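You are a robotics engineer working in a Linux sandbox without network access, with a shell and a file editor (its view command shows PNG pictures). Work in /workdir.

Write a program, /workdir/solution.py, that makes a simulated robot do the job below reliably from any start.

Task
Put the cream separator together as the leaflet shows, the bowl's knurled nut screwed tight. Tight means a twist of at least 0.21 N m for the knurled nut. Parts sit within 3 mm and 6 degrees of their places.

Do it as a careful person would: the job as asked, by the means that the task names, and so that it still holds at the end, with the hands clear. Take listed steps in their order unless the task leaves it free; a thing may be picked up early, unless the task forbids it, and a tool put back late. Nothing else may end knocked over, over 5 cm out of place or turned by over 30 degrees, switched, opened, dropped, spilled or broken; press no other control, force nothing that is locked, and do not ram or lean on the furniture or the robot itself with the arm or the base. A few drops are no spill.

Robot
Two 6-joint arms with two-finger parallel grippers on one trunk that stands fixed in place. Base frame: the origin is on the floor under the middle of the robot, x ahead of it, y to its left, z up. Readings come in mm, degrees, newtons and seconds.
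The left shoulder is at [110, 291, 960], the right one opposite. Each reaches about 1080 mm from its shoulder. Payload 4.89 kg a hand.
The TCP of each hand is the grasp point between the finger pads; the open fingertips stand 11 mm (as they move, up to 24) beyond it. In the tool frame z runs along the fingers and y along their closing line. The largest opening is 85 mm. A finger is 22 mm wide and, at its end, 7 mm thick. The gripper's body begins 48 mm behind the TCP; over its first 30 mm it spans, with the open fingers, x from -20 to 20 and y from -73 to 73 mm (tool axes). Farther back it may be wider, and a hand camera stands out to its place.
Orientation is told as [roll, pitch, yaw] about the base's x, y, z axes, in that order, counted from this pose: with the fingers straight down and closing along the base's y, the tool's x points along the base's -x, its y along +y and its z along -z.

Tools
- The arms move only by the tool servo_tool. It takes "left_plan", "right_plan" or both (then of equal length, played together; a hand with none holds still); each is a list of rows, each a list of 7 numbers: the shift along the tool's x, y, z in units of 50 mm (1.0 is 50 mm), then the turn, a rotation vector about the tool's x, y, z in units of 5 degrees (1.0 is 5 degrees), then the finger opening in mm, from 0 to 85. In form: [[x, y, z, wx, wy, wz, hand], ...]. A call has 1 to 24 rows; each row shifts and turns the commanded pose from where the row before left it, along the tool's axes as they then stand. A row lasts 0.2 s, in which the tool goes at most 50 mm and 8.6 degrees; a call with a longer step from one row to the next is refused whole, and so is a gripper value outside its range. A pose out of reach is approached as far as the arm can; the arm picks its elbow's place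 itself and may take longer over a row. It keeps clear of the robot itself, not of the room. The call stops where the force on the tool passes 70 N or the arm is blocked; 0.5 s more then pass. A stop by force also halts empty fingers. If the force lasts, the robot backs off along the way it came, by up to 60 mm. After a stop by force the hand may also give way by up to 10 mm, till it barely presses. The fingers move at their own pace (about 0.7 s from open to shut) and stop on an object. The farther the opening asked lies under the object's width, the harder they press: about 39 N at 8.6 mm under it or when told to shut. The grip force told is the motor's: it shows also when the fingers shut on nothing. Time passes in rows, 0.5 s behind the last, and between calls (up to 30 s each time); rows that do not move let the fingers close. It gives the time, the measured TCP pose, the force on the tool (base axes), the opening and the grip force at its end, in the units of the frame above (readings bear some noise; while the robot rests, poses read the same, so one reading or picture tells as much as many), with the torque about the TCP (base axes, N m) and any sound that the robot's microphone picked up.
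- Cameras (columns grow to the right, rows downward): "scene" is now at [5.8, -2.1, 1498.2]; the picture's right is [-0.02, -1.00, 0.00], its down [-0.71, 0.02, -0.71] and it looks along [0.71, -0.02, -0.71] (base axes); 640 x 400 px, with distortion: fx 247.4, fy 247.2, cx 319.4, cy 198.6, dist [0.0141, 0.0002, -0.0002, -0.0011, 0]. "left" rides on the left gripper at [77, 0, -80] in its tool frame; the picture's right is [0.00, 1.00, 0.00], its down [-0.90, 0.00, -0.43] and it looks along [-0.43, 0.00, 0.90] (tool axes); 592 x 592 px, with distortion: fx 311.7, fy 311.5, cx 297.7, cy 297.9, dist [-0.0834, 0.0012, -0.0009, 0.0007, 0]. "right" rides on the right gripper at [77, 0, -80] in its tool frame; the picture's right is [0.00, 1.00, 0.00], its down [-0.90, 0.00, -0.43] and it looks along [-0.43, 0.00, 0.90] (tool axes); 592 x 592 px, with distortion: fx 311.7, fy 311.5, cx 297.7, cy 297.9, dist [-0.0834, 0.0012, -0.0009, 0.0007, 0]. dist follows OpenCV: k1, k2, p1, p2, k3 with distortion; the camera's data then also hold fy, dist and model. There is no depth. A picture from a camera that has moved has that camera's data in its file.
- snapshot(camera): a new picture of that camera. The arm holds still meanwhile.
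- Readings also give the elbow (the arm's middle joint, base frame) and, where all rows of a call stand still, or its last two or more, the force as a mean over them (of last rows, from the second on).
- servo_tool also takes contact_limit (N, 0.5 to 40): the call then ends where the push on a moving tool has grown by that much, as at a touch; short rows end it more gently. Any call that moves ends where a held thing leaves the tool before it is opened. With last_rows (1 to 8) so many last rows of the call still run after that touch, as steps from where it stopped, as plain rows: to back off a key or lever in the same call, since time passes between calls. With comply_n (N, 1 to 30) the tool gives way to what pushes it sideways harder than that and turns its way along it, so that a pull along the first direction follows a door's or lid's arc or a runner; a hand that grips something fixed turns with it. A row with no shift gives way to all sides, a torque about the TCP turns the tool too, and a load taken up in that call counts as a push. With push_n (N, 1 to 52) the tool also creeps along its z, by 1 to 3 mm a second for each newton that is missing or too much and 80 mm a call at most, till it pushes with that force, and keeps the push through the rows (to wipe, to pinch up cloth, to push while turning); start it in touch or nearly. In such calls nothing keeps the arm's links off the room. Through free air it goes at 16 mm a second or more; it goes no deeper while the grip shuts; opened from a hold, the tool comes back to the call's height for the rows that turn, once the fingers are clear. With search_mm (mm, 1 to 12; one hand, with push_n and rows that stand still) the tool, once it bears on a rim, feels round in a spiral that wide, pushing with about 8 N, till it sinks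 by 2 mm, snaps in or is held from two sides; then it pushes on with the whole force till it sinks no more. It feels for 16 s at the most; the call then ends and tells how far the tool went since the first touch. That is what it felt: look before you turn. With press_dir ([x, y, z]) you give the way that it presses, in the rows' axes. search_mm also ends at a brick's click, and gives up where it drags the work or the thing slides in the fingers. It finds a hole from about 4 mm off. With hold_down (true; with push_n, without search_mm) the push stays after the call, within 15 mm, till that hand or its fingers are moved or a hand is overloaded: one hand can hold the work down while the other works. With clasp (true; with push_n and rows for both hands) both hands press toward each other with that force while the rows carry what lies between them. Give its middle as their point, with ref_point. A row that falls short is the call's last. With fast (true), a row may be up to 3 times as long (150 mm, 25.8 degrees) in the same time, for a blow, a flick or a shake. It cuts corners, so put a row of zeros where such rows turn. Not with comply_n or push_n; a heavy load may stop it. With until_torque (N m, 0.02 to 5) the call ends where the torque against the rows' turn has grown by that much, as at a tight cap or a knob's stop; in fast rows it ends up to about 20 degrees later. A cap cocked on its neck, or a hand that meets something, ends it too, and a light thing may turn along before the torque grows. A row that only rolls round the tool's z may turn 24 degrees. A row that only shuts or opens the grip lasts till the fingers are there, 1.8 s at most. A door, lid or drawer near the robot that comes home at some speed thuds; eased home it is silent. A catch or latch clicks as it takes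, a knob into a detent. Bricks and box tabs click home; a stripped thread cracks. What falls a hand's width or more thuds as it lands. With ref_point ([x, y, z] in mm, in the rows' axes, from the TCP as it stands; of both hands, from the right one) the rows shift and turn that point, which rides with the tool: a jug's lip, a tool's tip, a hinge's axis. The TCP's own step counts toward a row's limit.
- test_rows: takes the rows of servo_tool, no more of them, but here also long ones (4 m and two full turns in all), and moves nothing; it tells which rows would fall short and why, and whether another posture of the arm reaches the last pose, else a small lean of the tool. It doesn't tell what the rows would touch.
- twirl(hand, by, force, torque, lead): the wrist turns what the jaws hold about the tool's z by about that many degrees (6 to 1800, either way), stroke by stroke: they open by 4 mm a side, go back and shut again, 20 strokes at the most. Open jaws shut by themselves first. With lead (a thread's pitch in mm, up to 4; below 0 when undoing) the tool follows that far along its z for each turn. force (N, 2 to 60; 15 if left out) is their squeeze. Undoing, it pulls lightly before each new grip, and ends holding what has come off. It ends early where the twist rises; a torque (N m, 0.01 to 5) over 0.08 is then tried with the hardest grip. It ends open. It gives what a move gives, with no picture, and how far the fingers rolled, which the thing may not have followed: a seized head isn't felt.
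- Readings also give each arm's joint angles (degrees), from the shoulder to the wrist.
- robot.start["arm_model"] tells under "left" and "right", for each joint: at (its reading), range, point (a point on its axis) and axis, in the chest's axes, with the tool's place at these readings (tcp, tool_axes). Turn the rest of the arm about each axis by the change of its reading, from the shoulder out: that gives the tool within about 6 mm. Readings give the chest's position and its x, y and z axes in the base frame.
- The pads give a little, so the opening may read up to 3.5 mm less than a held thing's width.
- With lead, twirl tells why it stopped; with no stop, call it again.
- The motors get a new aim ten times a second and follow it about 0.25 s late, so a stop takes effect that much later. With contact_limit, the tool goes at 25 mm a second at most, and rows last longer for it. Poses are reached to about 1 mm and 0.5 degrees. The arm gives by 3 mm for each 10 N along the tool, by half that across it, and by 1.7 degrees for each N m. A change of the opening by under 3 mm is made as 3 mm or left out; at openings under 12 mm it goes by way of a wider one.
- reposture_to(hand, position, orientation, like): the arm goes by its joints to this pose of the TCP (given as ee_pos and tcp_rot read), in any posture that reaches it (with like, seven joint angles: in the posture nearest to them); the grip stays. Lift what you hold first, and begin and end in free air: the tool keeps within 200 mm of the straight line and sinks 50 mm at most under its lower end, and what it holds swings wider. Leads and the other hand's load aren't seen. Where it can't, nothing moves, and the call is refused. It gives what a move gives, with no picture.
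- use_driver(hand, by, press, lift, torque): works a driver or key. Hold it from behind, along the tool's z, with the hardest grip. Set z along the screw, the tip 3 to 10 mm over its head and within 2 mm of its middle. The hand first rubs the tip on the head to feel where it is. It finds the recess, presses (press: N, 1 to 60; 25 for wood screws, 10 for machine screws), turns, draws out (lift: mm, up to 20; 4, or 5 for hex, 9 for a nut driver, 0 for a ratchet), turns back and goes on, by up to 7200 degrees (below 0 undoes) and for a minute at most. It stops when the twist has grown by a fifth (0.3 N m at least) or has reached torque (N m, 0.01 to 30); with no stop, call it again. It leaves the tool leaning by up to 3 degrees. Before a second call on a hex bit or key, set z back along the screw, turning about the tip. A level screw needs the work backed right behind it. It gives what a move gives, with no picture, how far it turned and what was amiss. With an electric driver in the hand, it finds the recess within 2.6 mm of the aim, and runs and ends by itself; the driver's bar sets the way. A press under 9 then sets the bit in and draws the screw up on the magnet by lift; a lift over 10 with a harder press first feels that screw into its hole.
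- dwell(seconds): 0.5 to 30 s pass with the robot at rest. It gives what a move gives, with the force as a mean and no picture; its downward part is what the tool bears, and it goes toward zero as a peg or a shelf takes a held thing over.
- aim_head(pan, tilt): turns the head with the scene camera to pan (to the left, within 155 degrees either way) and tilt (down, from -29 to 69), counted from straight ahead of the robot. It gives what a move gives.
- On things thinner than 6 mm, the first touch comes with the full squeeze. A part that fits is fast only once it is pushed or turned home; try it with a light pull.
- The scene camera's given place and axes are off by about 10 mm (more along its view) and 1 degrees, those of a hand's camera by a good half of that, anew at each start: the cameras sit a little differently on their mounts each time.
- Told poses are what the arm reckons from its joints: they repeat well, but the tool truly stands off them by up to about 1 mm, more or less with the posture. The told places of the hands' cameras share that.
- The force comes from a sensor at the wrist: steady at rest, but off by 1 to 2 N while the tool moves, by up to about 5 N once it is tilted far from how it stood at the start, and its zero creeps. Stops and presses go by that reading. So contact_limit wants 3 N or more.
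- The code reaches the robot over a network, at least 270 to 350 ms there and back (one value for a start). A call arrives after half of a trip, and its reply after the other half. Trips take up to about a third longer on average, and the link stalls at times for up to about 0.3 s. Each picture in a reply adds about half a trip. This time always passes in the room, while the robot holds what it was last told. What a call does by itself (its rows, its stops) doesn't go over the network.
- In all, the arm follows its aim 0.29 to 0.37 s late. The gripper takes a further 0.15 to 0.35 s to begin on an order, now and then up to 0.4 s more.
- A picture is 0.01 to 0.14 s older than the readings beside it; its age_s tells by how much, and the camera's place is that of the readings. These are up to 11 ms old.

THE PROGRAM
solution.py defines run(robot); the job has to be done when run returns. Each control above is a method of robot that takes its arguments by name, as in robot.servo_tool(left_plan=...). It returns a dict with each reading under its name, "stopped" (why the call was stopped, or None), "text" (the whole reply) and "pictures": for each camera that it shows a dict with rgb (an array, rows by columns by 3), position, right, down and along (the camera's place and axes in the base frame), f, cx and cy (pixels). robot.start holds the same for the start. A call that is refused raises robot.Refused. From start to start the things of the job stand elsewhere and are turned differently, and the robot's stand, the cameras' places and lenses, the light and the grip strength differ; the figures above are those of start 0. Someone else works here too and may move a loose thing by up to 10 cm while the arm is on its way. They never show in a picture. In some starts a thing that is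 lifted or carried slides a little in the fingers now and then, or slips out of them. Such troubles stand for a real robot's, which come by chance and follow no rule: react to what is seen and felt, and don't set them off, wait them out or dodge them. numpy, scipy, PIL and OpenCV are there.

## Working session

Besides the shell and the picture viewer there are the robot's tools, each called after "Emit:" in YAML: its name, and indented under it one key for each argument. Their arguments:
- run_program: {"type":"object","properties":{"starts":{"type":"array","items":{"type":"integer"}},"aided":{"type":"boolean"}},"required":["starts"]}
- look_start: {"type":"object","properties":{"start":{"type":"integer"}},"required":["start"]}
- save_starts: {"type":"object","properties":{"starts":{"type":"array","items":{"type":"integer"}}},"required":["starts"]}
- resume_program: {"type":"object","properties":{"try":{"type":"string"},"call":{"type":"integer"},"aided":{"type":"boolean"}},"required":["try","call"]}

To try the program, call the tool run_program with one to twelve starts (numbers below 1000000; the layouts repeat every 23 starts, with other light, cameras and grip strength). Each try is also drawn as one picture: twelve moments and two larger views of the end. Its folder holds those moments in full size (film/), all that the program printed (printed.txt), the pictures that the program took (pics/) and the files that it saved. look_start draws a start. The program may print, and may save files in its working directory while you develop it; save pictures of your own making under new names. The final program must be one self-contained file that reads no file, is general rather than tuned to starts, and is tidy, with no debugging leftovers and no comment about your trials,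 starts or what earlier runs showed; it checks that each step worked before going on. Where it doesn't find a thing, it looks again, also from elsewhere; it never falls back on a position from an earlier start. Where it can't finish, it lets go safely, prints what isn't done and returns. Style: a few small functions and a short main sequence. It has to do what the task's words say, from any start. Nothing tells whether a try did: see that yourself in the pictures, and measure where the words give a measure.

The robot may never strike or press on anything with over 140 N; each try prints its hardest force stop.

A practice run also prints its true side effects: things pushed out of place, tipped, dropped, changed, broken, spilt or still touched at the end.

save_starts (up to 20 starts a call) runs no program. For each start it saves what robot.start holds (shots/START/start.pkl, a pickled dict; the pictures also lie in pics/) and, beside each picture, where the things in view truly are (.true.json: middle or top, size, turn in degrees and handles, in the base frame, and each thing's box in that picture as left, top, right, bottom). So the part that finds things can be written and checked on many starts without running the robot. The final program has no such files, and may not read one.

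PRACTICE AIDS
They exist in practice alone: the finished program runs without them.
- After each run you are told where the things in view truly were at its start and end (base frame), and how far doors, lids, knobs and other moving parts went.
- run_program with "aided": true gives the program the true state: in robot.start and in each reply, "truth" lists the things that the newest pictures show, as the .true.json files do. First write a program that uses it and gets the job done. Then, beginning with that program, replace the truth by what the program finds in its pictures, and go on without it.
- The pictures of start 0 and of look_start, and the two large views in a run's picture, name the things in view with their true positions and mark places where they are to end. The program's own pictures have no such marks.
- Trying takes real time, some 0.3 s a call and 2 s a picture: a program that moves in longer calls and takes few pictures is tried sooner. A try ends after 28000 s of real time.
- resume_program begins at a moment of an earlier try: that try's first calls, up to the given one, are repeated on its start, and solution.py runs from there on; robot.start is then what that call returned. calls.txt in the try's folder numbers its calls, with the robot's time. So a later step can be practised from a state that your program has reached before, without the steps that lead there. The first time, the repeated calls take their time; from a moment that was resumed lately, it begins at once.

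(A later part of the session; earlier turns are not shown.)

```bash
cd /workdir; cat src/10_motion.py src/20_shapes.py
```

```text
"""Assembles the cream separator in the order of its leaflet."""
from contextlib import suppress
from copy import copy
from dataclasses import dataclass, replace
from itertools import product

import cv2
import numpy as np
from scipy import ndimage
from scipy.optimize import least_squares
from scipy.spatial.transform import Rotation

TABLE, BOARD, LEAFLET = 740.0, 750.0, 1080.0
UP = np.array([0.0, 0.0, 1.0])
FINGERS_DOWN = np.diag([-1.0, 1.0, -1.0])
CAMERA_IN_TOOL = np.array([77.0, 0.0, -80.0])


class Trouble(Exception):
    """A step did not go as planned."""


# ---------------------------------------------------------------- geometry

def turn(vector):
    """Rotation matrix of a rotation vector in degrees."""
    return cv2.Rodrigues(np.radians(np.asarray(vector, float)))[0]


def turn_vector(matrix):
    return Rotation.from_matrix(matrix).as_rotvec(degrees=True)


def wrap(degrees):
    return (degrees + 180.0) % 360.0 - 180.0


def heading(vector):
    return np.degrees(np.arctan2(vector[1], vector[0]))


def towards(degrees):
    return np.array([np.cos(np.radians(degrees)), np.sin(np.radians(degrees)), 0.0])


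def unit(vectors):
    return vectors / np.maximum(np.linalg.norm(vectors, axis=-1, keepdims=True), 1e-9)


def angle_between(a, b):
    return np.degrees(np.arctan2(np.linalg.norm(np.cross(a, b)), a @ b))


def apart(a, b):
    """The distance between places, seen from above."""
    return np.linalg.norm((np.asarray(a)[..., :2] - np.asarray(b)[..., :2]), axis=-1)


def in_chunks(function, items):
    return np.concatenate([function(some) for some in np.array_split(items, len(items) // 1000 + 1)])


def swing(a, b):
    """The least rotation that takes direction a to direction b."""
    return turn(unit(np.cross(a, b)) * angle_between(a, b))


@dataclass
class Pose:
    p: np.ndarray
    R: np.ndarray

    def __matmul__(self, other):
        return Pose(self.p + self.R @ other.p, self.R @ other.R)

    def inverse(self):
        return Pose(-self.R.T @ self.p, self.R.T)

    def apply(self, points):
        return np.asarray(points) @ self.R.T + self.p

    def shifted(self, shift):
        return Pose(self.p + shift, self.R)

    def at_height(self, z):
        return self.shifted((z - self.p[2]) * UP)


def upright(x, y, z, yaw=0.0):
    return Pose(np.array([x, y, z], float), turn(yaw * UP))


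def tool_axes(yaw, lean=0.0, roll=0.0):
    """Fingers down, their tips swung by lean away from the camera and by roll along the closing line."""
    return turn(yaw * UP) @ turn([roll, 0, 0]) @ turn([0, -lean, 0]) @ FINGERS_DOWN


# ---------------------------------------------------------------- arms

class Arm:
    def __init__(self, robot, side):
        self.robot, self.side = robot, side
        self.sign = 1 if side == "left" else -1
        self.base = np.array([60.0, 420.0 * self.sign, 960.0])
        self.mount, self.green, self.hold = np.zeros(6), None, None
        self.left_limit = 470.0
        self.read(robot.start)
        self.opening = min(self.width, 85.0)

    def read(self, reply):
        angles = Rotation.from_euler("xyz", reply[self.side + "_tcp_rot"], degrees=True)
        self.pose = Pose(np.array(reply[self.side + "_ee_pos"], float), angles.as_matrix() @ FINGERS_DOWN)
        self.force = np.array(reply[self.side + "_force"], float) #DBG
        self.width = reply[self.side + "_grip_width"]
        self.reply = reply
        return reply

    def bearing(self, point):
        return heading(np.asarray(point)[:2] - self.base[:2])

    def posture(self, pose):
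        """The wrist's middle, the way that the arm points, the wrist's link and the forearm's end, from the base."""
        wrist = pose.p - 242 * pose.R[:, 2] - self.base
        ahead = towards(heading(wrist) + self.sign * np.degrees(np.arcsin(134 / max(np.hypot(*wrist[:2]), 135))))
        fingers = pose.R[:, 2]
        link = unit(fingers @ ahead * UP - fingers[2] * ahead)
        end = wrist - 100 * link
        return wrist, ahead, link, end @ ahead * ahead + end[2] * UP

    def sway(self, pose):
        """How many degrees more the fingers may lean out of the arm's plane; outward, the hand nears the forearm."""
        outward = np.degrees(np.arcsin(pose.R[:, 2] @ np.cross(UP, self.posture(pose)[1]) * self.sign))
        return min(49 - outward, 63 + outward)

    def spare(self, pose):
        """Roughly how many mm the arm has to spare at this pose; below 0 it cannot take it."""
        wrist, _, link, end = self.posture(pose)
        return min(815 - np.linalg.norm(end), 3 * (168 - angle_between(-link, pose.R[:, 0])), 3 * self.sway(pose),
                   np.hypot(*wrist[:2]) - 250, self.left_limit - 8 - self.base[1] - end[1])

    def links(self, pose):
        """Points along the middle of the forearm and the wrist."""
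        wrist, ahead, link, end = self.posture(pose)
        along = np.linalg.norm(end) / 2 + 18
        elbow = along * unit(end) + np.sqrt(max(425 ** 2 - along ** 2, 0)) * unit(end @ ahead * UP - end[2] * ahead)
        joints = elbow, end, wrist - 100 * link, wrist
        return self.base + np.vstack([np.linspace(a, b, 8) for a, b in zip(joints, joints[1:])])

    def off_wall(self, pose, margin=0.0):
        """The pose, shifted to the right as far as is needed to keep the forearm off the wall."""
        while (excess := self.base[1] + self.posture(pose)[3][1] + margin - self.left_limit) > 0.5:
            pose = pose.shifted([0, -excess, 0])
        return pose

    def reachable(self, pose):
        """The pose, drawn off the wall, set more upright and drawn in toward the shoulder as far as is needed."""
        for _ in range(120):
            pose = self.off_wall(pose, 13)
            if self.sway(pose) < 0:
                pose = Pose(pose.p, turn(unit(np.cross(UP, pose.R[:, 2]))) @ pose.R)
            elif np.linalg.norm(self.posture(pose)[3]) > 809:
                pose = pose.shifted(-4 * towards(self.bearing(pose.p)))
            else:
                break
        return pose

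    def column(self, pose, start, end):
        """Poses over a place from one height to another, drawn in as far as the arm's reach asks."""
        way = self.line(pose.at_height(start), pose.at_height(end), 42) if abs(end - start) > 15 else []
        return [self.reachable(other) for other in [pose.at_height(start)] + way]

    def yaw_and_lean(self, pose):
        """Splits an orientation into a yaw within the wrist's range and the rest."""
        level = swing(pose.R[:, 2], -UP) @ pose.R
        bearing = self.bearing(pose.p - 242 * pose.R[:, 2])
        yaw = bearing + wrap(heading(-level[:, 0]) - bearing)
        return yaw, turn_vector(turn(-yaw * UP) @ pose.R @ FINGERS_DOWN)

    def line(self, start, end, step):
        """Poses along a straight line, eased at both ends."""
        (yaw0, lean0), (yaw1, lean1) = self.yaw_and_lean(start), self.yaw_and_lean(end)
        angle = np.hypot(yaw1 - yaw0, np.linalg.norm(lean1 - lean0))
        count = int(np.ceil(max(np.linalg.norm(end.p - start.p) / step, angle / 7.5, 1)))
        shares = np.cumsum([0.5] + [1.0] * (count - 1) + [0.5]) / count if count > 1 else [1.0]
        return [Pose(start.p + s * (end.p - start.p),
                     turn((yaw0 + s * (yaw1 - yaw0)) * UP) @ turn(lean0 + s * (lean1 - lean0)) @ FINGERS_DOWN)
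                for s in shares]

    def send(self, rows, **options):
        plan = [[float(v) for v in row] + [float(self.opening)] for row in rows]
        return self.read(self.robot.servo_tool(**{self.side + "_plan": plan}, **options))

    def follow(self, waypoints, **options):
        """Goes along poses that lie close together; false if the hand was stopped or fell short."""
        path = [self.pose]
        for waypoint in map(self.off_wall, waypoints + waypoints[-1:]):
            step = path[-1].inverse() @ waypoint
            parts = int(max(np.linalg.norm(step.p) / 48, np.linalg.norm(turn_vector(step.R)) / 8.3)) + 1
            shares = np.linspace(0, 1, parts + 1)[1:]
            path += [path[-1] @ Pose(step.p * share, turn(turn_vector(step.R) * share)) for share in shares]
        for first in range(0, len(path) - 1, 24):
            leg = path[first:first + 25]
            steps = [a.inverse() @ b for a, b in zip(leg, leg[1:])]
            self.send([[*(s.p / 50), *(turn_vector(s.R) / 5)] for s in steps], **options)
            if self.reply["stopped"] or np.linalg.norm(self.pose.p - leg[-1].p) > 8:
                return False
        return True

    def move(self, *poses, step=45.0, **options):
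        """Goes straight from pose to pose; false if the hand was stopped or fell short."""
        path = [self.pose]
        for pose in poses:
            path += self.line(path[-1], pose, step)
        return self.follow(path[1:], **options)

    def roam(self, *poses):
        """Like move, through free air, and only as far as the arm reaches."""
        path = [self.pose]
        for pose in poses:
            path += self.line(path[-1], pose, 45)
        return self.follow([self.reachable(pose) for pose in path[1:]])

    def settle(self, pose):
        """Goes to a pose nearby and takes out what is left of the error."""
        for share in (1.0, 0.7, 0.7):
            miss = pose.p - self.pose.p
            if np.linalg.norm(miss[:2]) < 0.55 and abs(miss[2]) < 1:
                break
            if not self.move(pose.shifted((share - 1) * miss), step=10.0, contact_limit=8):
                raise Trouble("the hand has met something")

    def grip(self, opening):
        self.opening = float(np.clip(opening, 0, 85))
        self.send([[0] * 6] * 3)

    def look(self):
        return View(self.robot.snapshot(camera=self.side)["pictures"][self.side], self)


# ---------------------------------------------------------------- the parts

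GREEN, GREY, WOOD, GOLD, BLUE, RED, BLACK = range(7)
TINTS = np.array([[0, 0], [0.24, 0.12], [0.52, -0.35], [0.55, -0.9], [-0.25, 0.65], [1.1, 0.05]], np.float32)


def circle(radius, z, count):
    angles = np.arange(count) * 2 * np.pi / count
    return np.c_[radius * np.cos(angles), radius * np.sin(angles), np.full(count, z)]


class Shape:
    """A turned part: its section as (radius, height) corners, and which of them show as edges."""

    def __init__(self, name, section, edges, colour, patches, rest=TABLE):
        self.name, self.colour, self.rest = name, colour, rest
        self.section = np.array(section, float)
        self.radius, self.height = self.section.max(0)
        self.solid = np.zeros((int(self.height * 4) + 2, int(self.radius * 4) + 2), np.uint8)
        cv2.fillPoly(self.solid, [np.round(self.section * 4).astype(np.int32)], 1)
        underneath = np.maximum.accumulate(self.solid[::-1])[::-1][::2, ::2]
        self.gaps = cv2.distanceTransform(1 - np.pad(underneath, (0, 200)), cv2.DIST_L2, 5) / 2
        self.points = np.vstack([circle(r, z, int(np.clip(2 * r, 24, 90))) for r, z in self.section[edges]])
        self.tangents = unit(np.cross(UP, self.points))
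        self.patches = np.vstack([circle(r, z, 12) for r, z in patches])
        self.skin = np.vstack([circle(r, z, 16) for r, z in section] + [np.linspace(0 * UP, self.height * UP, 9)])

    def distance(self, points):
        """Roughly how far points (in the part's frame) are from the part and from the room under it."""
        spots = np.round(2 * np.c_[points[:, 2], apart(points, 0 * UP)]).astype(int)
        return np.maximum(self.gaps[tuple(spots.clip(0, np.array(self.gaps.shape) - 1).T)], -points[:, 2] - 5)

    def outline(self, eye):
        """Points on the edges that this eye may see, and their tangents."""
        return self.points, self.tangents

    def contains(self, points):
        column = np.round(np.hypot(points[..., 0], points[..., 1]) * 4).astype(int)
        row = np.round(points[..., 2] * 4).astype(int)
        rows, columns = self.solid.shape
        inside = (row >= 0) & (row < rows) & (column < columns)
        return inside & (self.solid[row.clip(0, rows - 1), column.clip(0, columns - 1)] > 0)

    def hides(self, points, eye):
        """Which of these points the part itself hides from the eye (all in its own frame)."""
        depths = np.arange(1.5, 2 * self.radius + self.height, 1.0)[:, None]
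        return in_chunks(lambda some: self.contains(some[:, None] + unit(eye - some)[:, None] * depths).any(1), points)


class AllRound(Shape):
    """A part as it shows from any side: with all its corners, and with the lines along its flanks."""

    def __init__(self, shape):
        corners = shape.section
        sides = [(a, b) for a, b in zip(corners, np.roll(corners, -1, 0)) if a[0] + b[0] and np.hypot(*(b - a)) > 6]
        middles = [(a + b) / 2 + 0.4 * unit(b - a)[::-1] * [1, -1] for a, b in sides]
        super().__init__(shape.name, corners, [1], shape.colour, middles)
        distinct = corners[(corners[:, 0] > 0) & (apart(corners, np.roll(corners, -1, 0)) > 1.5)]
        self.points = np.vstack([circle(r, z, int(30 + r / 2)) for r, z in distinct])
        self.tangents = unit(np.cross(UP, self.points))
        self.flanks = [(a, b) for a, b in sides if b[1] > a[1] + 5]

    def outline(self, eye):
        points, tangents = [self.points], [self.tangents]
        for a, b in self.flanks:
            outward, upward = unit(b - a)
            cosine = (upward * a[0] + outward * (eye[2] - a[1])) / (upward * np.hypot(*eye[:2]) + 1e-6)
            line = np.linspace(a, b, int(np.hypot(*(b - a)) / 2))[1:-1] + 0.4 * np.array([upward, -outward])
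            for sign in (-1, 1) if abs(cosine) < 1 else ():
                plane = np.array([towards(heading(eye) + sign * np.degrees(np.arccos(cosine))), UP])
                points.append(line @ plane)
                tangents.append(np.tile(unit(b - a) @ plane, (len(line), 1)))
        return np.vstack(points), np.vstack(tangents)


class Peg(Shape):
    """The tap peg: its tip at the origin, its shaft along z and the long side of its head along x."""
    HEAD, CORE, ROUND, SHAFT = 110 * UP, np.array([15.7, 4.1, 6.9]), 3.0, 5.75

    def __init__(self):
        super().__init__("tap peg", [(0, 0), (6, 0), (6, 100), (20, 100), (20, 120), (0, 120)], [1], RED, [(0, 0)])
        self.patches = np.array([[5.8 * x, 5.8 * y, z] for x, y, _ in circle(1, 0, 8) for z in range(10, 95, 12)])
        self.skin = np.vstack([self.skin[-9:], self.HEAD + np.array(list(product((-19, 19), (-7, 7), (-10, 10))))])

    def distance(self, points):
        head = np.abs(points - self.HEAD) - self.CORE
        shaft = np.stack([np.hypot(points[..., 0], points[..., 1]) - self.SHAFT, np.abs(points[..., 2] - 55) - 55], -1)
        return np.minimum(*(np.linalg.norm(np.maximum(d, 0), axis=-1) for d in (head, shaft + self.ROUND))) - self.ROUND

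    def contains(self, points):
        return self.distance(points) < -0.4

    def outline(self, eye):
        side = unit(np.cross(UP, eye))
        marks = [(sign * self.SHAFT * side + z * UP, UP) for sign in (-1, 1) for z in range(8, 98, 5)]
        down = unit(np.cross(side, eye - 4 * UP))
        down *= -np.sign(down[2])
        end = self.ROUND * (UP + down) + (self.SHAFT - self.ROUND) * unit(down * [1, 1, 0])
        marks += [(end + k * side, side) for k in np.linspace(-1, 1, 5)]
        for axis, half in zip(np.eye(3), self.CORE):
            across = np.cross(axis, unit(eye - self.HEAD))
            across, count = unit(across), int(half * np.linalg.norm(across))
            for normal, share in product((across, -across), np.linspace(-0.85, 0.85, count)):
                ridge = self.HEAD + np.sign(normal.round(6)) * self.CORE + self.ROUND * normal
                marks.append((ridge + share * half * axis, axis))
        return tuple(np.array(column) for column in zip(*marks))


HOUSING = Shape("housing", [(0, 0), (88, 0), (88, 15), (66.8, 77), (56, 77), (56, 81), (52, 85.8), (11, 85.8),
                            (11, 93), (5, 93), (5, 110), (0, 115)], [3, 5, 6, 8], RED, [(62, 77)])
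BASE = Shape("bowl base", [(6.5, 0), (34, 0), (34, 10), (28, 10), (28.1, 11.4), (11.6, 29.2), (8.8, 29.2), (8.8, 80),
                           (5, 83), (0, 83), (0, 22), (5, 22)], [2, 4, 5, 8], GREY, [(20, 21), (31, 10)])
SEAL = Shape("rubber seal", [(29.8, 2), (32, 0), (33.9, 2), (32, 4)], [0, 2], BLACK, [(32, 3.5)], TABLE + 24)
DISC = Shape("cone disc", [(27, 0), (28, 0), (28, 1.7), (12.6, 17.5), (9.6, 17.5), (9.6, 16.2), (12.4, 16.2)],
             [2, 3, 4], GREY, [(21, 9)], TABLE + 22)
TOP_DISC = Shape("necked top disc", [(27, 0), (28, 0), (28, 1.7), (12.5, 17.5), (12.5, 33), (9.7, 33), (9.7, 17)],
                 [2, 3, 4, 5], GOLD, [(21, 9)], TABLE + 22)
HOOD = Shape("bowl hood", [(30, 0), (34, 0), (34, 22.3), (17, 39.6), (17, 57), (9.4, 57), (9.4, 38), (30, 20)],
             [2, 3, 4, 5], GREY, [(25, 31), (13, 57)])
NUT = Shape("knurled nut", [(10.2, 0), (15.8, 0), (15.8, 11.3), (8.8, 12.4)], [1, 2, 3], GOLD, [(12.5, 12)])
SKIM = Shape("skim milk spout", [(58.5, 0), (62, 0), (62, 62.7), (58.7, 62.7), (58.5, 36), (23.5, 74), (23.5, 71),
                                 (58.5, 30)], [1, 2, 3, 5], GREY, [(35, 62), (60, 62)])
CREAM = Shape("cream spout", [(51.8, 0), (54.8, 0), (56.8, 2.4), (56.8, 7), (62, 7), (62, 50), (58.5, 50), (58.5, 12),
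                              (22, 33), (20, 32.5), (51.8, 7)], [5, 6, 9], GOLD, [(35, 25), (60, 50)])
CHAMBER = Shape("float chamber", [(0, 0), (56, 0), (56, 6), (62, 6), (62, 10.1), (30, 11.8), (29.2, 47.2), (26.8, 47.2),
                                  (26.8, 11), (0, 11)], [4, 5, 6, 7], GREY, [(45, 11.5), (28, 47.3)])
FLOAT = Shape("float", [(0, 0), (23, 0), (23, 11.7), (20.2, 15.6), (6.3, 16), (6.3, 30), (5.1, 32), (0, 32)],
              [2, 3, 6], BLUE, [(15, 16)])
TANK = Shape("milk tank", [(0, 0), (25, 0), (25, 12), (42, 14), (79.5, 42), (87.5, 101), (91, 101), (91, 102.8),
                           (84.7, 102.8), (77, 43), (42.9, 15.8), (0, 15)], [7, 8, 9, 10], GREY,
             [(57, 31), (87.5, 103)])
PEG = Peg()
STAND = Shape("stand", [(0, 0), (12.5, 0), (12.5, 37), (8, 43), (0, 43)], [2], WOOD, [(4, 43)])
BAR = Shape("piece of the seal's bar", [(0, 0), (11, 0), (11, 24), (0, 24)], [2], WOOD, [(4, 24)])
COUNTS = {TANK: 1, SKIM: 1, CREAM: 1, CHAMBER: 1, FLOAT: 1, HOOD: 1, BASE: 1, TOP_DISC: 1, SEAL: 1, DISC: 6, NUT: 1,
          PEG: 1}
ALL_ROUND = {shape: shape if shape in (SEAL, PEG) else AllRound(shape) for shape in COUNTS}
LARGE = (SKIM, CREAM, CHAMBER, TANK)
PIPES = {SKIM: np.linspace([72, 0, 44.5], [136, 0, 38.5], 9), CREAM: np.linspace([72, 0, 19], [136, 0, 13.5], 9)}
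PIPE_RADII = np.linspace(10.3, 8.6, 9)


@dataclass(eq=False)
class Seat:
    """A step of the leaflet: the height of the part's foot when home and when it first enters, and its guide."""
    shape: Shape
    height: float
    entry: float
    guide: Shape = HOUSING
    yaws: tuple = tuple(range(0, 360, 10))


BOWL = [Seat(BASE, 833, 855), Seat(SEAL, 843, 916), *(Seat(DISC, 847.7 + 2.9 * i, 916) for i in range(6)),
        Seat(TOP_DISC, 865, 916), Seat(HOOD, 847.3, 916), Seat(NUT, 912.8, 916)]
TOWER = [Seat(SKIM, 817.2, 917, yaws=(90,)), Seat(CREAM, 873.1, 917, SKIM, (-90,)), Seat(CHAMBER, 916, 924, CREAM),
         Seat(FLOAT, 927, 964, CHAMBER), Seat(TANK, 951, 964, CHAMBER), Seat(PEG, 967, 990, TANK, (-90, 90))]
```

```bash
cd /workdir; cat src/30_vision.py
```

```text
# ---------------------------------------------------------------- seeing

WINDOWS = (4, 2.5, 1.5, 1.5)


def fingertip(opening):
    """How far the fingertips stand beyond the TCP at this opening."""
    return np.sqrt(57.15 ** 2 - (opening / 2 - 5.5) ** 2) - 32.85


def mount_pose(mount):
    return Pose(mount[:3], turn(mount[3:]))


def alignment(field, normals):
    """1 where an edge of the picture has this normal, -1 where it runs across."""
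    nx, ny = normals[..., 0], normals[..., 1]
    return field[..., 0] * (nx * nx - ny * ny) + field[..., 1] * 2 * nx * ny


class View:
    """A picture of a hand's camera, with colours told relative to the table's green."""

    def __init__(self, picture, arm):
        self.arm, self.tool, self.opening = arm, arm.pose, arm.width
        self.told = Pose(arm.pose.apply(CAMERA_IN_TOOL),
                         np.array([picture[k] for k in ("right", "down", "along")], float).T)
        self.focal = np.array([picture["f"], picture["fy"]])
        self.centre = np.array([picture["cx"], picture["cy"]])
        self.dist = np.array(picture["dist"], float)
        self.size = np.array(picture["rgb"].shape[1::-1])
        smooth = cv2.GaussianBlur(picture["rgb"].astype(np.float32), (0, 0), 0.8) + 4
        tint = np.log(smooth[..., [0, 2]] / smooth[..., 1:2])
        if arm.green is None:
            table = (tint < -0.04).all(2) & (smooth[..., 1] > 40)
            arm.green = np.median(tint[table], 0), np.median(smooth[table, 1])
        tint -= arm.green[0]
        self.labels = np.argmin([((tint - colour) ** 2).sum(2) for colour in TINTS], 0).astype(np.uint8)
        light = smooth.max(2)
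        around = cv2.morphologyEx(light, cv2.MORPH_CLOSE, np.ones((21, 21)))
        self.dark = light < np.minimum(0.62 * around, 0.75 * arm.green[1])
        self.image = smooth * np.float32(95 / arm.green[1])
        redness = self.image[..., 0] * np.float32(np.exp(-arm.green[0][0] - TINTS[GREY, 0])) - self.image[..., 1]
        self.reddened = np.dstack([self.image / 10, redness])
        gx, gy = (cv2.Sobel(20 * np.sqrt(self.image), -1, *order, scale=1 / 8) for order in ((1, 0), (0, 1)))
        field = np.dstack([(gx * gx - gy * gy).sum(2), 2 * (gx * gy).sum(2)])
        self.field = cv2.GaussianBlur(field / (np.linalg.norm(field, axis=2, keepdims=True) + 25), (0, 0), 0.8)

    def mask(self, colour):
        return self.dark if colour == BLACK else self.labels == colour

    @property
    def eye(self):
        return self.told @ mount_pose(self.arm.mount)

    def project(self, points, eye=None):
        local = (eye or self.eye).inverse().apply(points)
        flat = (local[..., :2] / np.maximum(local[..., 2:], 1.0)).clip(-1.6, 1.6)
        x, y = flat[..., 0], flat[..., 1]
        k1, k2, p1, p2, k3 = self.dist
        r2 = x * x + y * y
        gain = 1 + r2 * (k1 + r2 * (k2 + r2 * k3))
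        return self.centre + self.focal * np.stack([x * gain + 2 * p1 * x * y + p2 * (r2 + 2 * x * x),
                                                    y * gain + 2 * p2 * x * y + p1 * (r2 + 2 * y * y)], -1)

    def on_plane(self, pixels, z):
        matrix = np.array([[self.focal[0], 0, self.centre[0]], [0, self.focal[1], self.centre[1]], [0, 0, 1]])
        flat = cv2.undistortPoints(np.array(pixels, float).reshape(-1, 1, 2), matrix, self.dist)[:, 0]
        rays = np.c_[flat, np.ones(len(flat))] @ self.eye.R.T
        return self.eye.p + rays * (z - self.eye.p[2]) / np.minimum(rays[:, 2:], -1e-3)

    def at(self, image, pixels):
        spots = np.round(pixels).astype(int).clip(0, self.size - 1)
        return image[spots[..., 1], spots[..., 0]]

    def shows(self, points):
        """Which points lie in the picture and not behind the gripper."""
        pixels = self.project(points)
        seen = ((pixels > 4) & (pixels < self.size - 5)).all(-1)
        eye, local = (self.tool.inverse().apply(p) for p in (self.eye.p, points))
        half, tip = self.opening / 2, fingertip(self.opening) + 1
        boxes = np.array([[(-13, half - 1, -30), (13, half + 14, tip)], [(-20, half / 2, -50), (20, 75, -24)],
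                          [(-20, 0, -150), (20, 75, -42)]])
        for corners in np.r_[boxes, boxes * [1, -1, 1]]:
            with np.errstate(divide="ignore", invalid="ignore"):
                a, b = ((corner - eye) / (local - eye) for corner in corners)
            enter, leave = np.minimum(a, b).max(-1), np.maximum(a, b).min(-1)
            seen &= ~((enter < leave) & (enter < 1) & (leave > 0))
        return seen

    def covered(self, things, margin=3):
        """The mask of what these parts cover."""
        mask = np.zeros(self.size[::-1], np.uint8)
        for shape, pose in things:
            lumps = [np.vstack([circle(max(r + margin, 0), z, 24) for r, z in shape.section])]
            if shape in PIPES:
                ring = circle(max(12 + margin, 0), 0, 12)[:, ::-1]
                lumps.append(np.vstack([PIPES[shape][0] + ring - [10, 0, 0], PIPES[shape][-1] + ring + [10, 0, 0]]))
            for lump in lumps:
                cv2.fillConvexPoly(mask, cv2.convexHull(self.project(pose.apply(lump)).astype(np.int32)), 1)
        return mask > 0

    def normals(self, points, tangents):
        pixels = self.project(points)
        along = unit(self.project(points + 0.2 * tangents) - pixels)
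        return pixels, np.stack([along[..., 1], -along[..., 0]], -1)

    def edges(self, image, pixels, normals, window):
        """Offset along each normal to the best edge within the window, and that edge's strength."""
        offsets = np.arange(-np.ceil(window) - 1, np.ceil(window) + 1.1, 0.5)
        across = normals[:, ::-1] * [-1, 1]
        lines = [((pixels + k * across)[:, None] + offsets[:, None] * normals[:, None]).astype(np.float32)
                 for k in (-1.5, 0, 1.5)]
        profile = sum(cv2.remap(image, line, None, cv2.INTER_CUBIC) for line in lines) / 3
        slope = np.linalg.norm(profile[:, 2:] - profile[:, :-2], axis=2)
        before, here, after, offsets = slope[:, :-2], slope[:, 1:-1], slope[:, 2:], offsets[2:-2]
        peaks = here * (here >= before) * (here >= after)
        best = np.arange(len(pixels)), (np.sqrt(peaks) * np.exp(-(offsets / window) ** 2)).argmax(1)
        bend = np.minimum(before[best] - 2 * here[best] + after[best], -1e-6)
        return offsets[best[1]] + (0.25 * (before[best] - after[best]) / bend).clip(-0.5, 0.5), peaks[best]


def visible(view, shape, pose, points, screens=()):
    """Which of a part's own points show; screens are other (shape, pose) pairs in the way."""
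    world = pose.apply(points)
    seen = view.shows(world)
    for other, place in ((shape, pose), *screens):
        local, eye = (place.inverse().apply(p) for p in (world, view.eye.p))
        if other is not shape or place is not pose:
            ahead = np.linalg.norm(local, axis=1, keepdims=True) - other.radius - other.height / 2
            local = local + unit(eye - local) * np.maximum(ahead, 0)
        seen &= ~other.hides(local, eye)
    return seen


@dataclass
class Trace:
    """Edges in a view that go with points of a part."""
    view: View
    points: np.ndarray
    pixels: np.ndarray
    normals: np.ndarray
    weights: np.ndarray

    def errors(self, pose, eye=None):
        return ((self.view.project(pose.apply(self.points), eye) - self.pixels) * self.normals).sum(1)


def trace(view, shape, pose, window, screens=()):
    points, tangents = shape.outline(pose.inverse().apply(view.eye.p))
    seen = visible(view, shape, pose, points, screens)
    if seen.sum() < 15:
        return None
    pixels, normals = view.normals(pose.apply(points[seen]), tangents[seen] @ pose.R.T)
    offsets, strength = view.edges(view.reddened if shape is PEG else view.image, pixels, normals, window)
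    return Trace(view, points[seen], pixels + offsets[:, None] * normals, normals, ((strength - 2) / 7).clip(0, 1))


@dataclass
class Sighting:
    pose: Pose
    match: float
    colour: float
    share: float

    @property
    def worth(self):
        return self.match * min(self.colour / 0.7, 1) * min(self.share / 0.6, 1)


def best_of(sightings):
    return max(sightings, key=lambda sighting: sighting.worth, default=None)


def appraise(found, shape, pose, screens):
    """The shares of a part's edges that are matched, of its faces that have its colour, and of it that shows."""
    view, eye = found.view, pose.inverse().apply(found.view.eye.p)
    aligned = alignment(unit(view.at(view.field, found.pixels)), found.normals) > 0.75
    hits = (np.abs(found.errors(pose)) < 0.9) * aligned * np.minimum(2 * found.weights, 1)
    patches = shape.patches[visible(view, shape, pose, shape.patches, screens)]
    colours = view.at(view.mask(shape.colour), view.project(pose.apply(patches)))
    bare = ~shape.hides(shape.outline(eye)[0], eye)
    return hits.mean(), colours.sum() / max(len(colours), 4), len(hits) / max(bare.sum(), 1)


def fit(views, shape, start, shift=(5, 5, 0), tilt=(0, 0, 0), screens=(), windows=WINDOWS, frame=None):
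    """Fits a part's edges to the pictures; it may be off by so much along and about the axes of the frame."""
    def posed(change):
        return frame @ Pose(change[:3], turn(change[3:])) @ local

    def errors(change):
        return np.concatenate([found.errors(posed(change)) for found in traces])

    frame = frame or upright(*start.p)
    local, change = frame.inverse() @ start, np.zeros(6)
    prior = np.diag(1 / np.square(np.r_[shift, tilt] + 0.01))
    for window in windows:
        traces = [found for view in views if (found := trace(view, shape, posed(change), window, screens))]
        if not traces:
            return Sighting(start, 0, 0, 0)
        for _ in range(2):
            misses = errors(change)
            slopes = np.stack([(errors(change + d) - misses) * 100 for d in np.eye(6) / 100], 1)
            weighted = slopes.T * np.concatenate([found.weights for found in traces]) / (1 + (3 * misses / window) ** 2)
            change -= np.linalg.solve(weighted @ slopes + prior, weighted @ misses + prior @ change)
    return Sighting(posed(change), *np.mean([appraise(found, shape, posed(change), screens) for found in traces], 0))


def hunt(view, shape, start, shift, tilt, screens=(), frame=None):
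    """Like fit, for a part that may be far off: tries many poses by chance and narrows down on the likeliest."""
    frame = frame or upright(*start.p)
    windows = (32, 16, 8, *WINDOWS) if shape is PEG else WINDOWS
    seen = fit([view], shape, start, np.minimum(shift, 2), np.minimum(tilt, 3), screens, windows, frame)
    points, tangents = shape.outline(start.inverse().apply(view.eye.p))
    shown = np.flatnonzero(visible(view, shape, start, points, screens))
    if seen.match > 0.72 or len(shown) < 15:
        return seen
    local, shown = frame.inverse() @ start, shown[::len(shown) // 80 + 1]
    points, tangents = local.apply(points[shown]), tangents[shown] @ local.R.T
    chance, others = np.random.default_rng(0), []
    for reach in (0.3, 0.6, 1.0):
        changes = np.zeros((1, 6))
        for scale, blur in ((reach, 5), (0.3 * reach, 3), (0.1, 1.5), (0.03, 0.5)):
            changes = chance.choice(changes, 1500) + scale * np.r_[shift, tilt] * chance.standard_normal((1500, 6))
            turns = Rotation.from_rotvec(changes[:, 3:], degrees=True).as_matrix().transpose(0, 2, 1)
            moved = frame.apply(points @ turns + changes[:, None, :3])
            pixels, normals = view.normals(moved, tangents @ turns @ frame.R.T)
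            scores = alignment(view.at(cv2.GaussianBlur(view.field, (0, 0), blur), pixels), normals).mean(1)
            changes = changes[np.argsort(-scores)[:60]]
        others += [fit([view], shape, frame @ Pose(change[:3], turn(change[3:])) @ local,
                       np.minimum(shift, 2), np.minimum(tilt, 3), screens, frame=frame) for change in changes[:2]]
    other = best_of(others)
    return other if other.worth > seen.worth + 0.03 else seen


def edge_scores(view, shape, places):
    """How well the picture's edges run along those of the standing part, for many places at once."""
    pixels, normals = view.normals(places[:, None] + shape.points[::2], shape.tangents[::2])
    return alignment(view.at(view.field, pixels), normals).mean(1)


def lying_peg(head, bearing, on_edge):
    """The peg on the table with its head here and its tip toward the bearing."""
    rise = 19.3 if on_edge else 7.2
    axes = turn(bearing * UP) @ turn([0, np.degrees((rise - 6.1) / 106) - 90, 0]) @ turn((0 if on_edge else 90) * UP)
    return Pose(np.r_[head[:2], TABLE + rise] - axes @ PEG.HEAD, axes)


def fit_lying_peg(view, pose, screens=()):
    head = upright(*pose.apply(PEG.HEAD))
    window = 7 * view.focal[0] / np.linalg.norm(head.p - view.eye.p)
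    return fit([view], PEG, pose, (5, 5, 0), (0, 0, 4), screens, np.geomspace(window, 1.5, 5), head)


def search_peg(view, centre, span, allowed):
    """Sightings of the lying peg: a red bar with a wide end and nothing red beside it."""
    red = view.mask(RED)
    heads = view.on_plane(np.r_[np.argwhere(red[::2, ::2])[:, ::-1] * 2, [view.centre]], TABLE + 12)
    heads = heads[np.unique(np.round(heads / 3), axis=0, return_index=True)[1]]
    heads = heads[(np.linalg.norm(heads[:, :2] - centre[:2], axis=1) < 1.4 * span + 110) & allowed(heads)]
    if not len(heads):
        return []
    inside = [(x, 0, -6) for x in range(14, 108, 10)] + [(0, y, 0) for y in (-6, 0, 6)]
    outside = [(x, y, -8) for x in range(30, 110, 15) for y in (-13, 13)] + [(122, 0, -8), (-20, 0, -5)]
    bearings = np.arange(0, 360, 3)

    def share(marks, bearing):
        return view.at(red, view.project(heads[:, None] + np.array(marks) @ turn(bearing * UP).T)).mean(1)

    scores = np.array([share(inside, bearing) - share(outside, bearing) for bearing in bearings])
    row, column = np.unravel_index(scores.argmax(), scores.shape)
    if scores.max() < 0.45:
        return []
    ends = (heads[column], bearings[row]), (heads[column] + 100 * towards(bearings[row]), bearings[row] + 180)
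    seen = [fit_lying_peg(view, lying_peg(head + slide * towards(bearing), bearing, on_edge))
            for (head, bearing), slide, on_edge in product(ends, (-7, 0, 7), (False, True))]
    return sorted(seen, key=lambda sighting: -sighting.worth)[:2]


def search(view, shape, centre, span, foot, most, allowed=lambda places: np.ones(len(places), bool)):
    """Sightings of a part that rests at the height foot within span mm of a place, the best first."""
    if shape is PEG:
        return search_peg(view, centre, span, allowed)
    step = max(2 * (view.eye.p[2] - foot - shape.height / 2) / view.focal[0], 1.0)
    offsets = np.arange(-span, span + step, step)
    places = np.stack(np.meshgrid(centre[0] + offsets, centre[1] + offsets, [foot]), -1).reshape(-1, 3)
    near = np.pad(cv2.dilate(view.mask(shape.colour).astype(np.uint8), np.ones((3, 3)))[1:-1, 1:-1], 1)
    for patches, share in ((shape.patches[:12:6], 0.4), (shape.patches[::2], 0.5)):
        shares = in_chunks(lambda some: view.at(near, view.project(some[:, None] + patches)).mean(1), places)
        places = places[shares > share]
    places = places[view.shows(places + shape.height * UP) & allowed(places)]
    if not len(places):
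        return []
    scores = in_chunks(lambda some: edge_scores(view, shape, some), places)
    sightings = []
    while len(sightings) < most and scores.max() > 0.1:
        best = places[scores.argmax()]
        sightings.append(fit([view], shape, upright(*best), (5, 5, 1)))
        scores[np.linalg.norm(places - best, axis=1) < 0.7 * shape.radius] = 0
    return sorted(sightings, key=lambda sighting: -sighting.worth)


def attitudes(count):
    """Attitudes whose z axes are spread evenly all round, and whose x axes are level."""
    tilts = np.degrees(np.arccos(np.linspace(1, -1, count)))
    return [turn(137.5 * i * UP) @ turn([tilt, 0, 0]) for i, tilt in enumerate(tilts)]


def match_map(view, field, shape, pose, shifts):
    """How well the picture's edges run along the part's outline when that is shifted by so many pixels."""
    eye = pose.inverse().apply(view.eye.p)
    points, tangents = (marks[::2] for marks in shape.outline(eye))
    bare = ~shape.hides(points, eye)
    pixels, normals = view.normals(pose.apply(points[bare]), tangents[bare] @ pose.R.T)
    return alignment(view.at(field, pixels + shifts[:, None]), normals).sum(1) / (bare.sum() + 30)


def polish(views, shape, poses, screens=()):
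    """The best fit from these poses; while it is poor, it is tried again from a little way off."""
    def fitted(pose):
        frame = upright(*pose.apply(shape.height / 2 * UP))
        return fit(views, shape, pose, (5, 5, 5), (8, 8, 8), screens, (6, 4, 3, 2, 1.5), frame)

    best, seen = 0, max(map(fitted, poses), key=lambda sighting: sighting.match)
    while best + 0.02 < seen.match < 0.65:
        best, nearby = seen.match, [seen.pose @ mount_pose(4 * step) for step in np.r_[np.eye(6)[:5], -np.eye(6)[:5]]]
        seen = max(seen, *map(fitted, nearby), key=lambda sighting: sighting.match)
    return seen


def locate(views, shape, centre, screens):
    """The likeliest sighting of a part that lies in any attitude, with its middle near this place."""
    middles = centre + (20 + shape.radius / 3) * np.array(list(product(np.linspace(-1, 1, 25), repeat=3)))
    middle, fields, shifts = shape.height / 2 * UP, [], []
    for view in views:
        fields.append(cv2.GaussianBlur(view.field * ~view.covered(screens, -2)[..., None], (0, 0), 2))
        pixels = 3 * np.round((view.project(middles) - view.project(centre)) / 3)
        shifts.append(np.unique(pixels, axis=0, return_inverse=True))
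    guesses = []
    for axes in attitudes(400)[:200 if shape is SEAL else None]:
        scores = sum(match_map(view, field, shape, Pose(centre - axes @ middle, axes), distinct)[index.ravel()]
                     for view, field, (distinct, index) in zip(views, fields, shifts))
        guesses.append((scores.max(), Pose(middles[scores.argmax()] - axes @ middle, axes)))
    poses = []
    for _, pose in sorted(guesses, key=lambda guess: -guess[0]):
        if len(poses) < 25 and all(angle_between(pose.R[:, 2], other.R[:, 2]) > 12 for other in poses):
            poses.append(pose)
    return polish(views, shape, poses)


def calibrate(arm, sightings):
    """Finds how the camera sits on its mount from (view, shape, pose, key); one key is one standing part."""
    keys = list({key: pose.p.copy() for _, _, pose, key in sightings}.items())
    index = {key: i for i, (key, _) in enumerate(keys)}
    values = np.r_[arm.mount, np.ravel([place[:2] for _, place in keys])]

    def standing(values, shape, key):
        return upright(*values[6 + 2 * index[key]:8 + 2 * index[key]], shape.rest)

    def residuals(values):
        errors = [t.errors(standing(values, shape, key), t.view.told @ mount_pose(values[:6])) * t.weights
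                  for t, shape, key in traces if t]
        return np.r_[0.4 * np.arcsinh(np.concatenate(errors) / 0.4), values[:6] / [6, 6, 8, 0.5, 0.5, 0.5]]

    traces = [(trace(view, shape, pose, 2), shape, key) for view, shape, pose, key in sightings]
    for _ in range(2):
        values = least_squares(residuals, values, x_scale="jac", max_nfev=25).x
        arm.mount = values[:6]
        traces = [(trace(view, shape, standing(values, shape, key), 1.5), shape, key)
                  for view, shape, _, key in sightings]
    return values[6:8]
```

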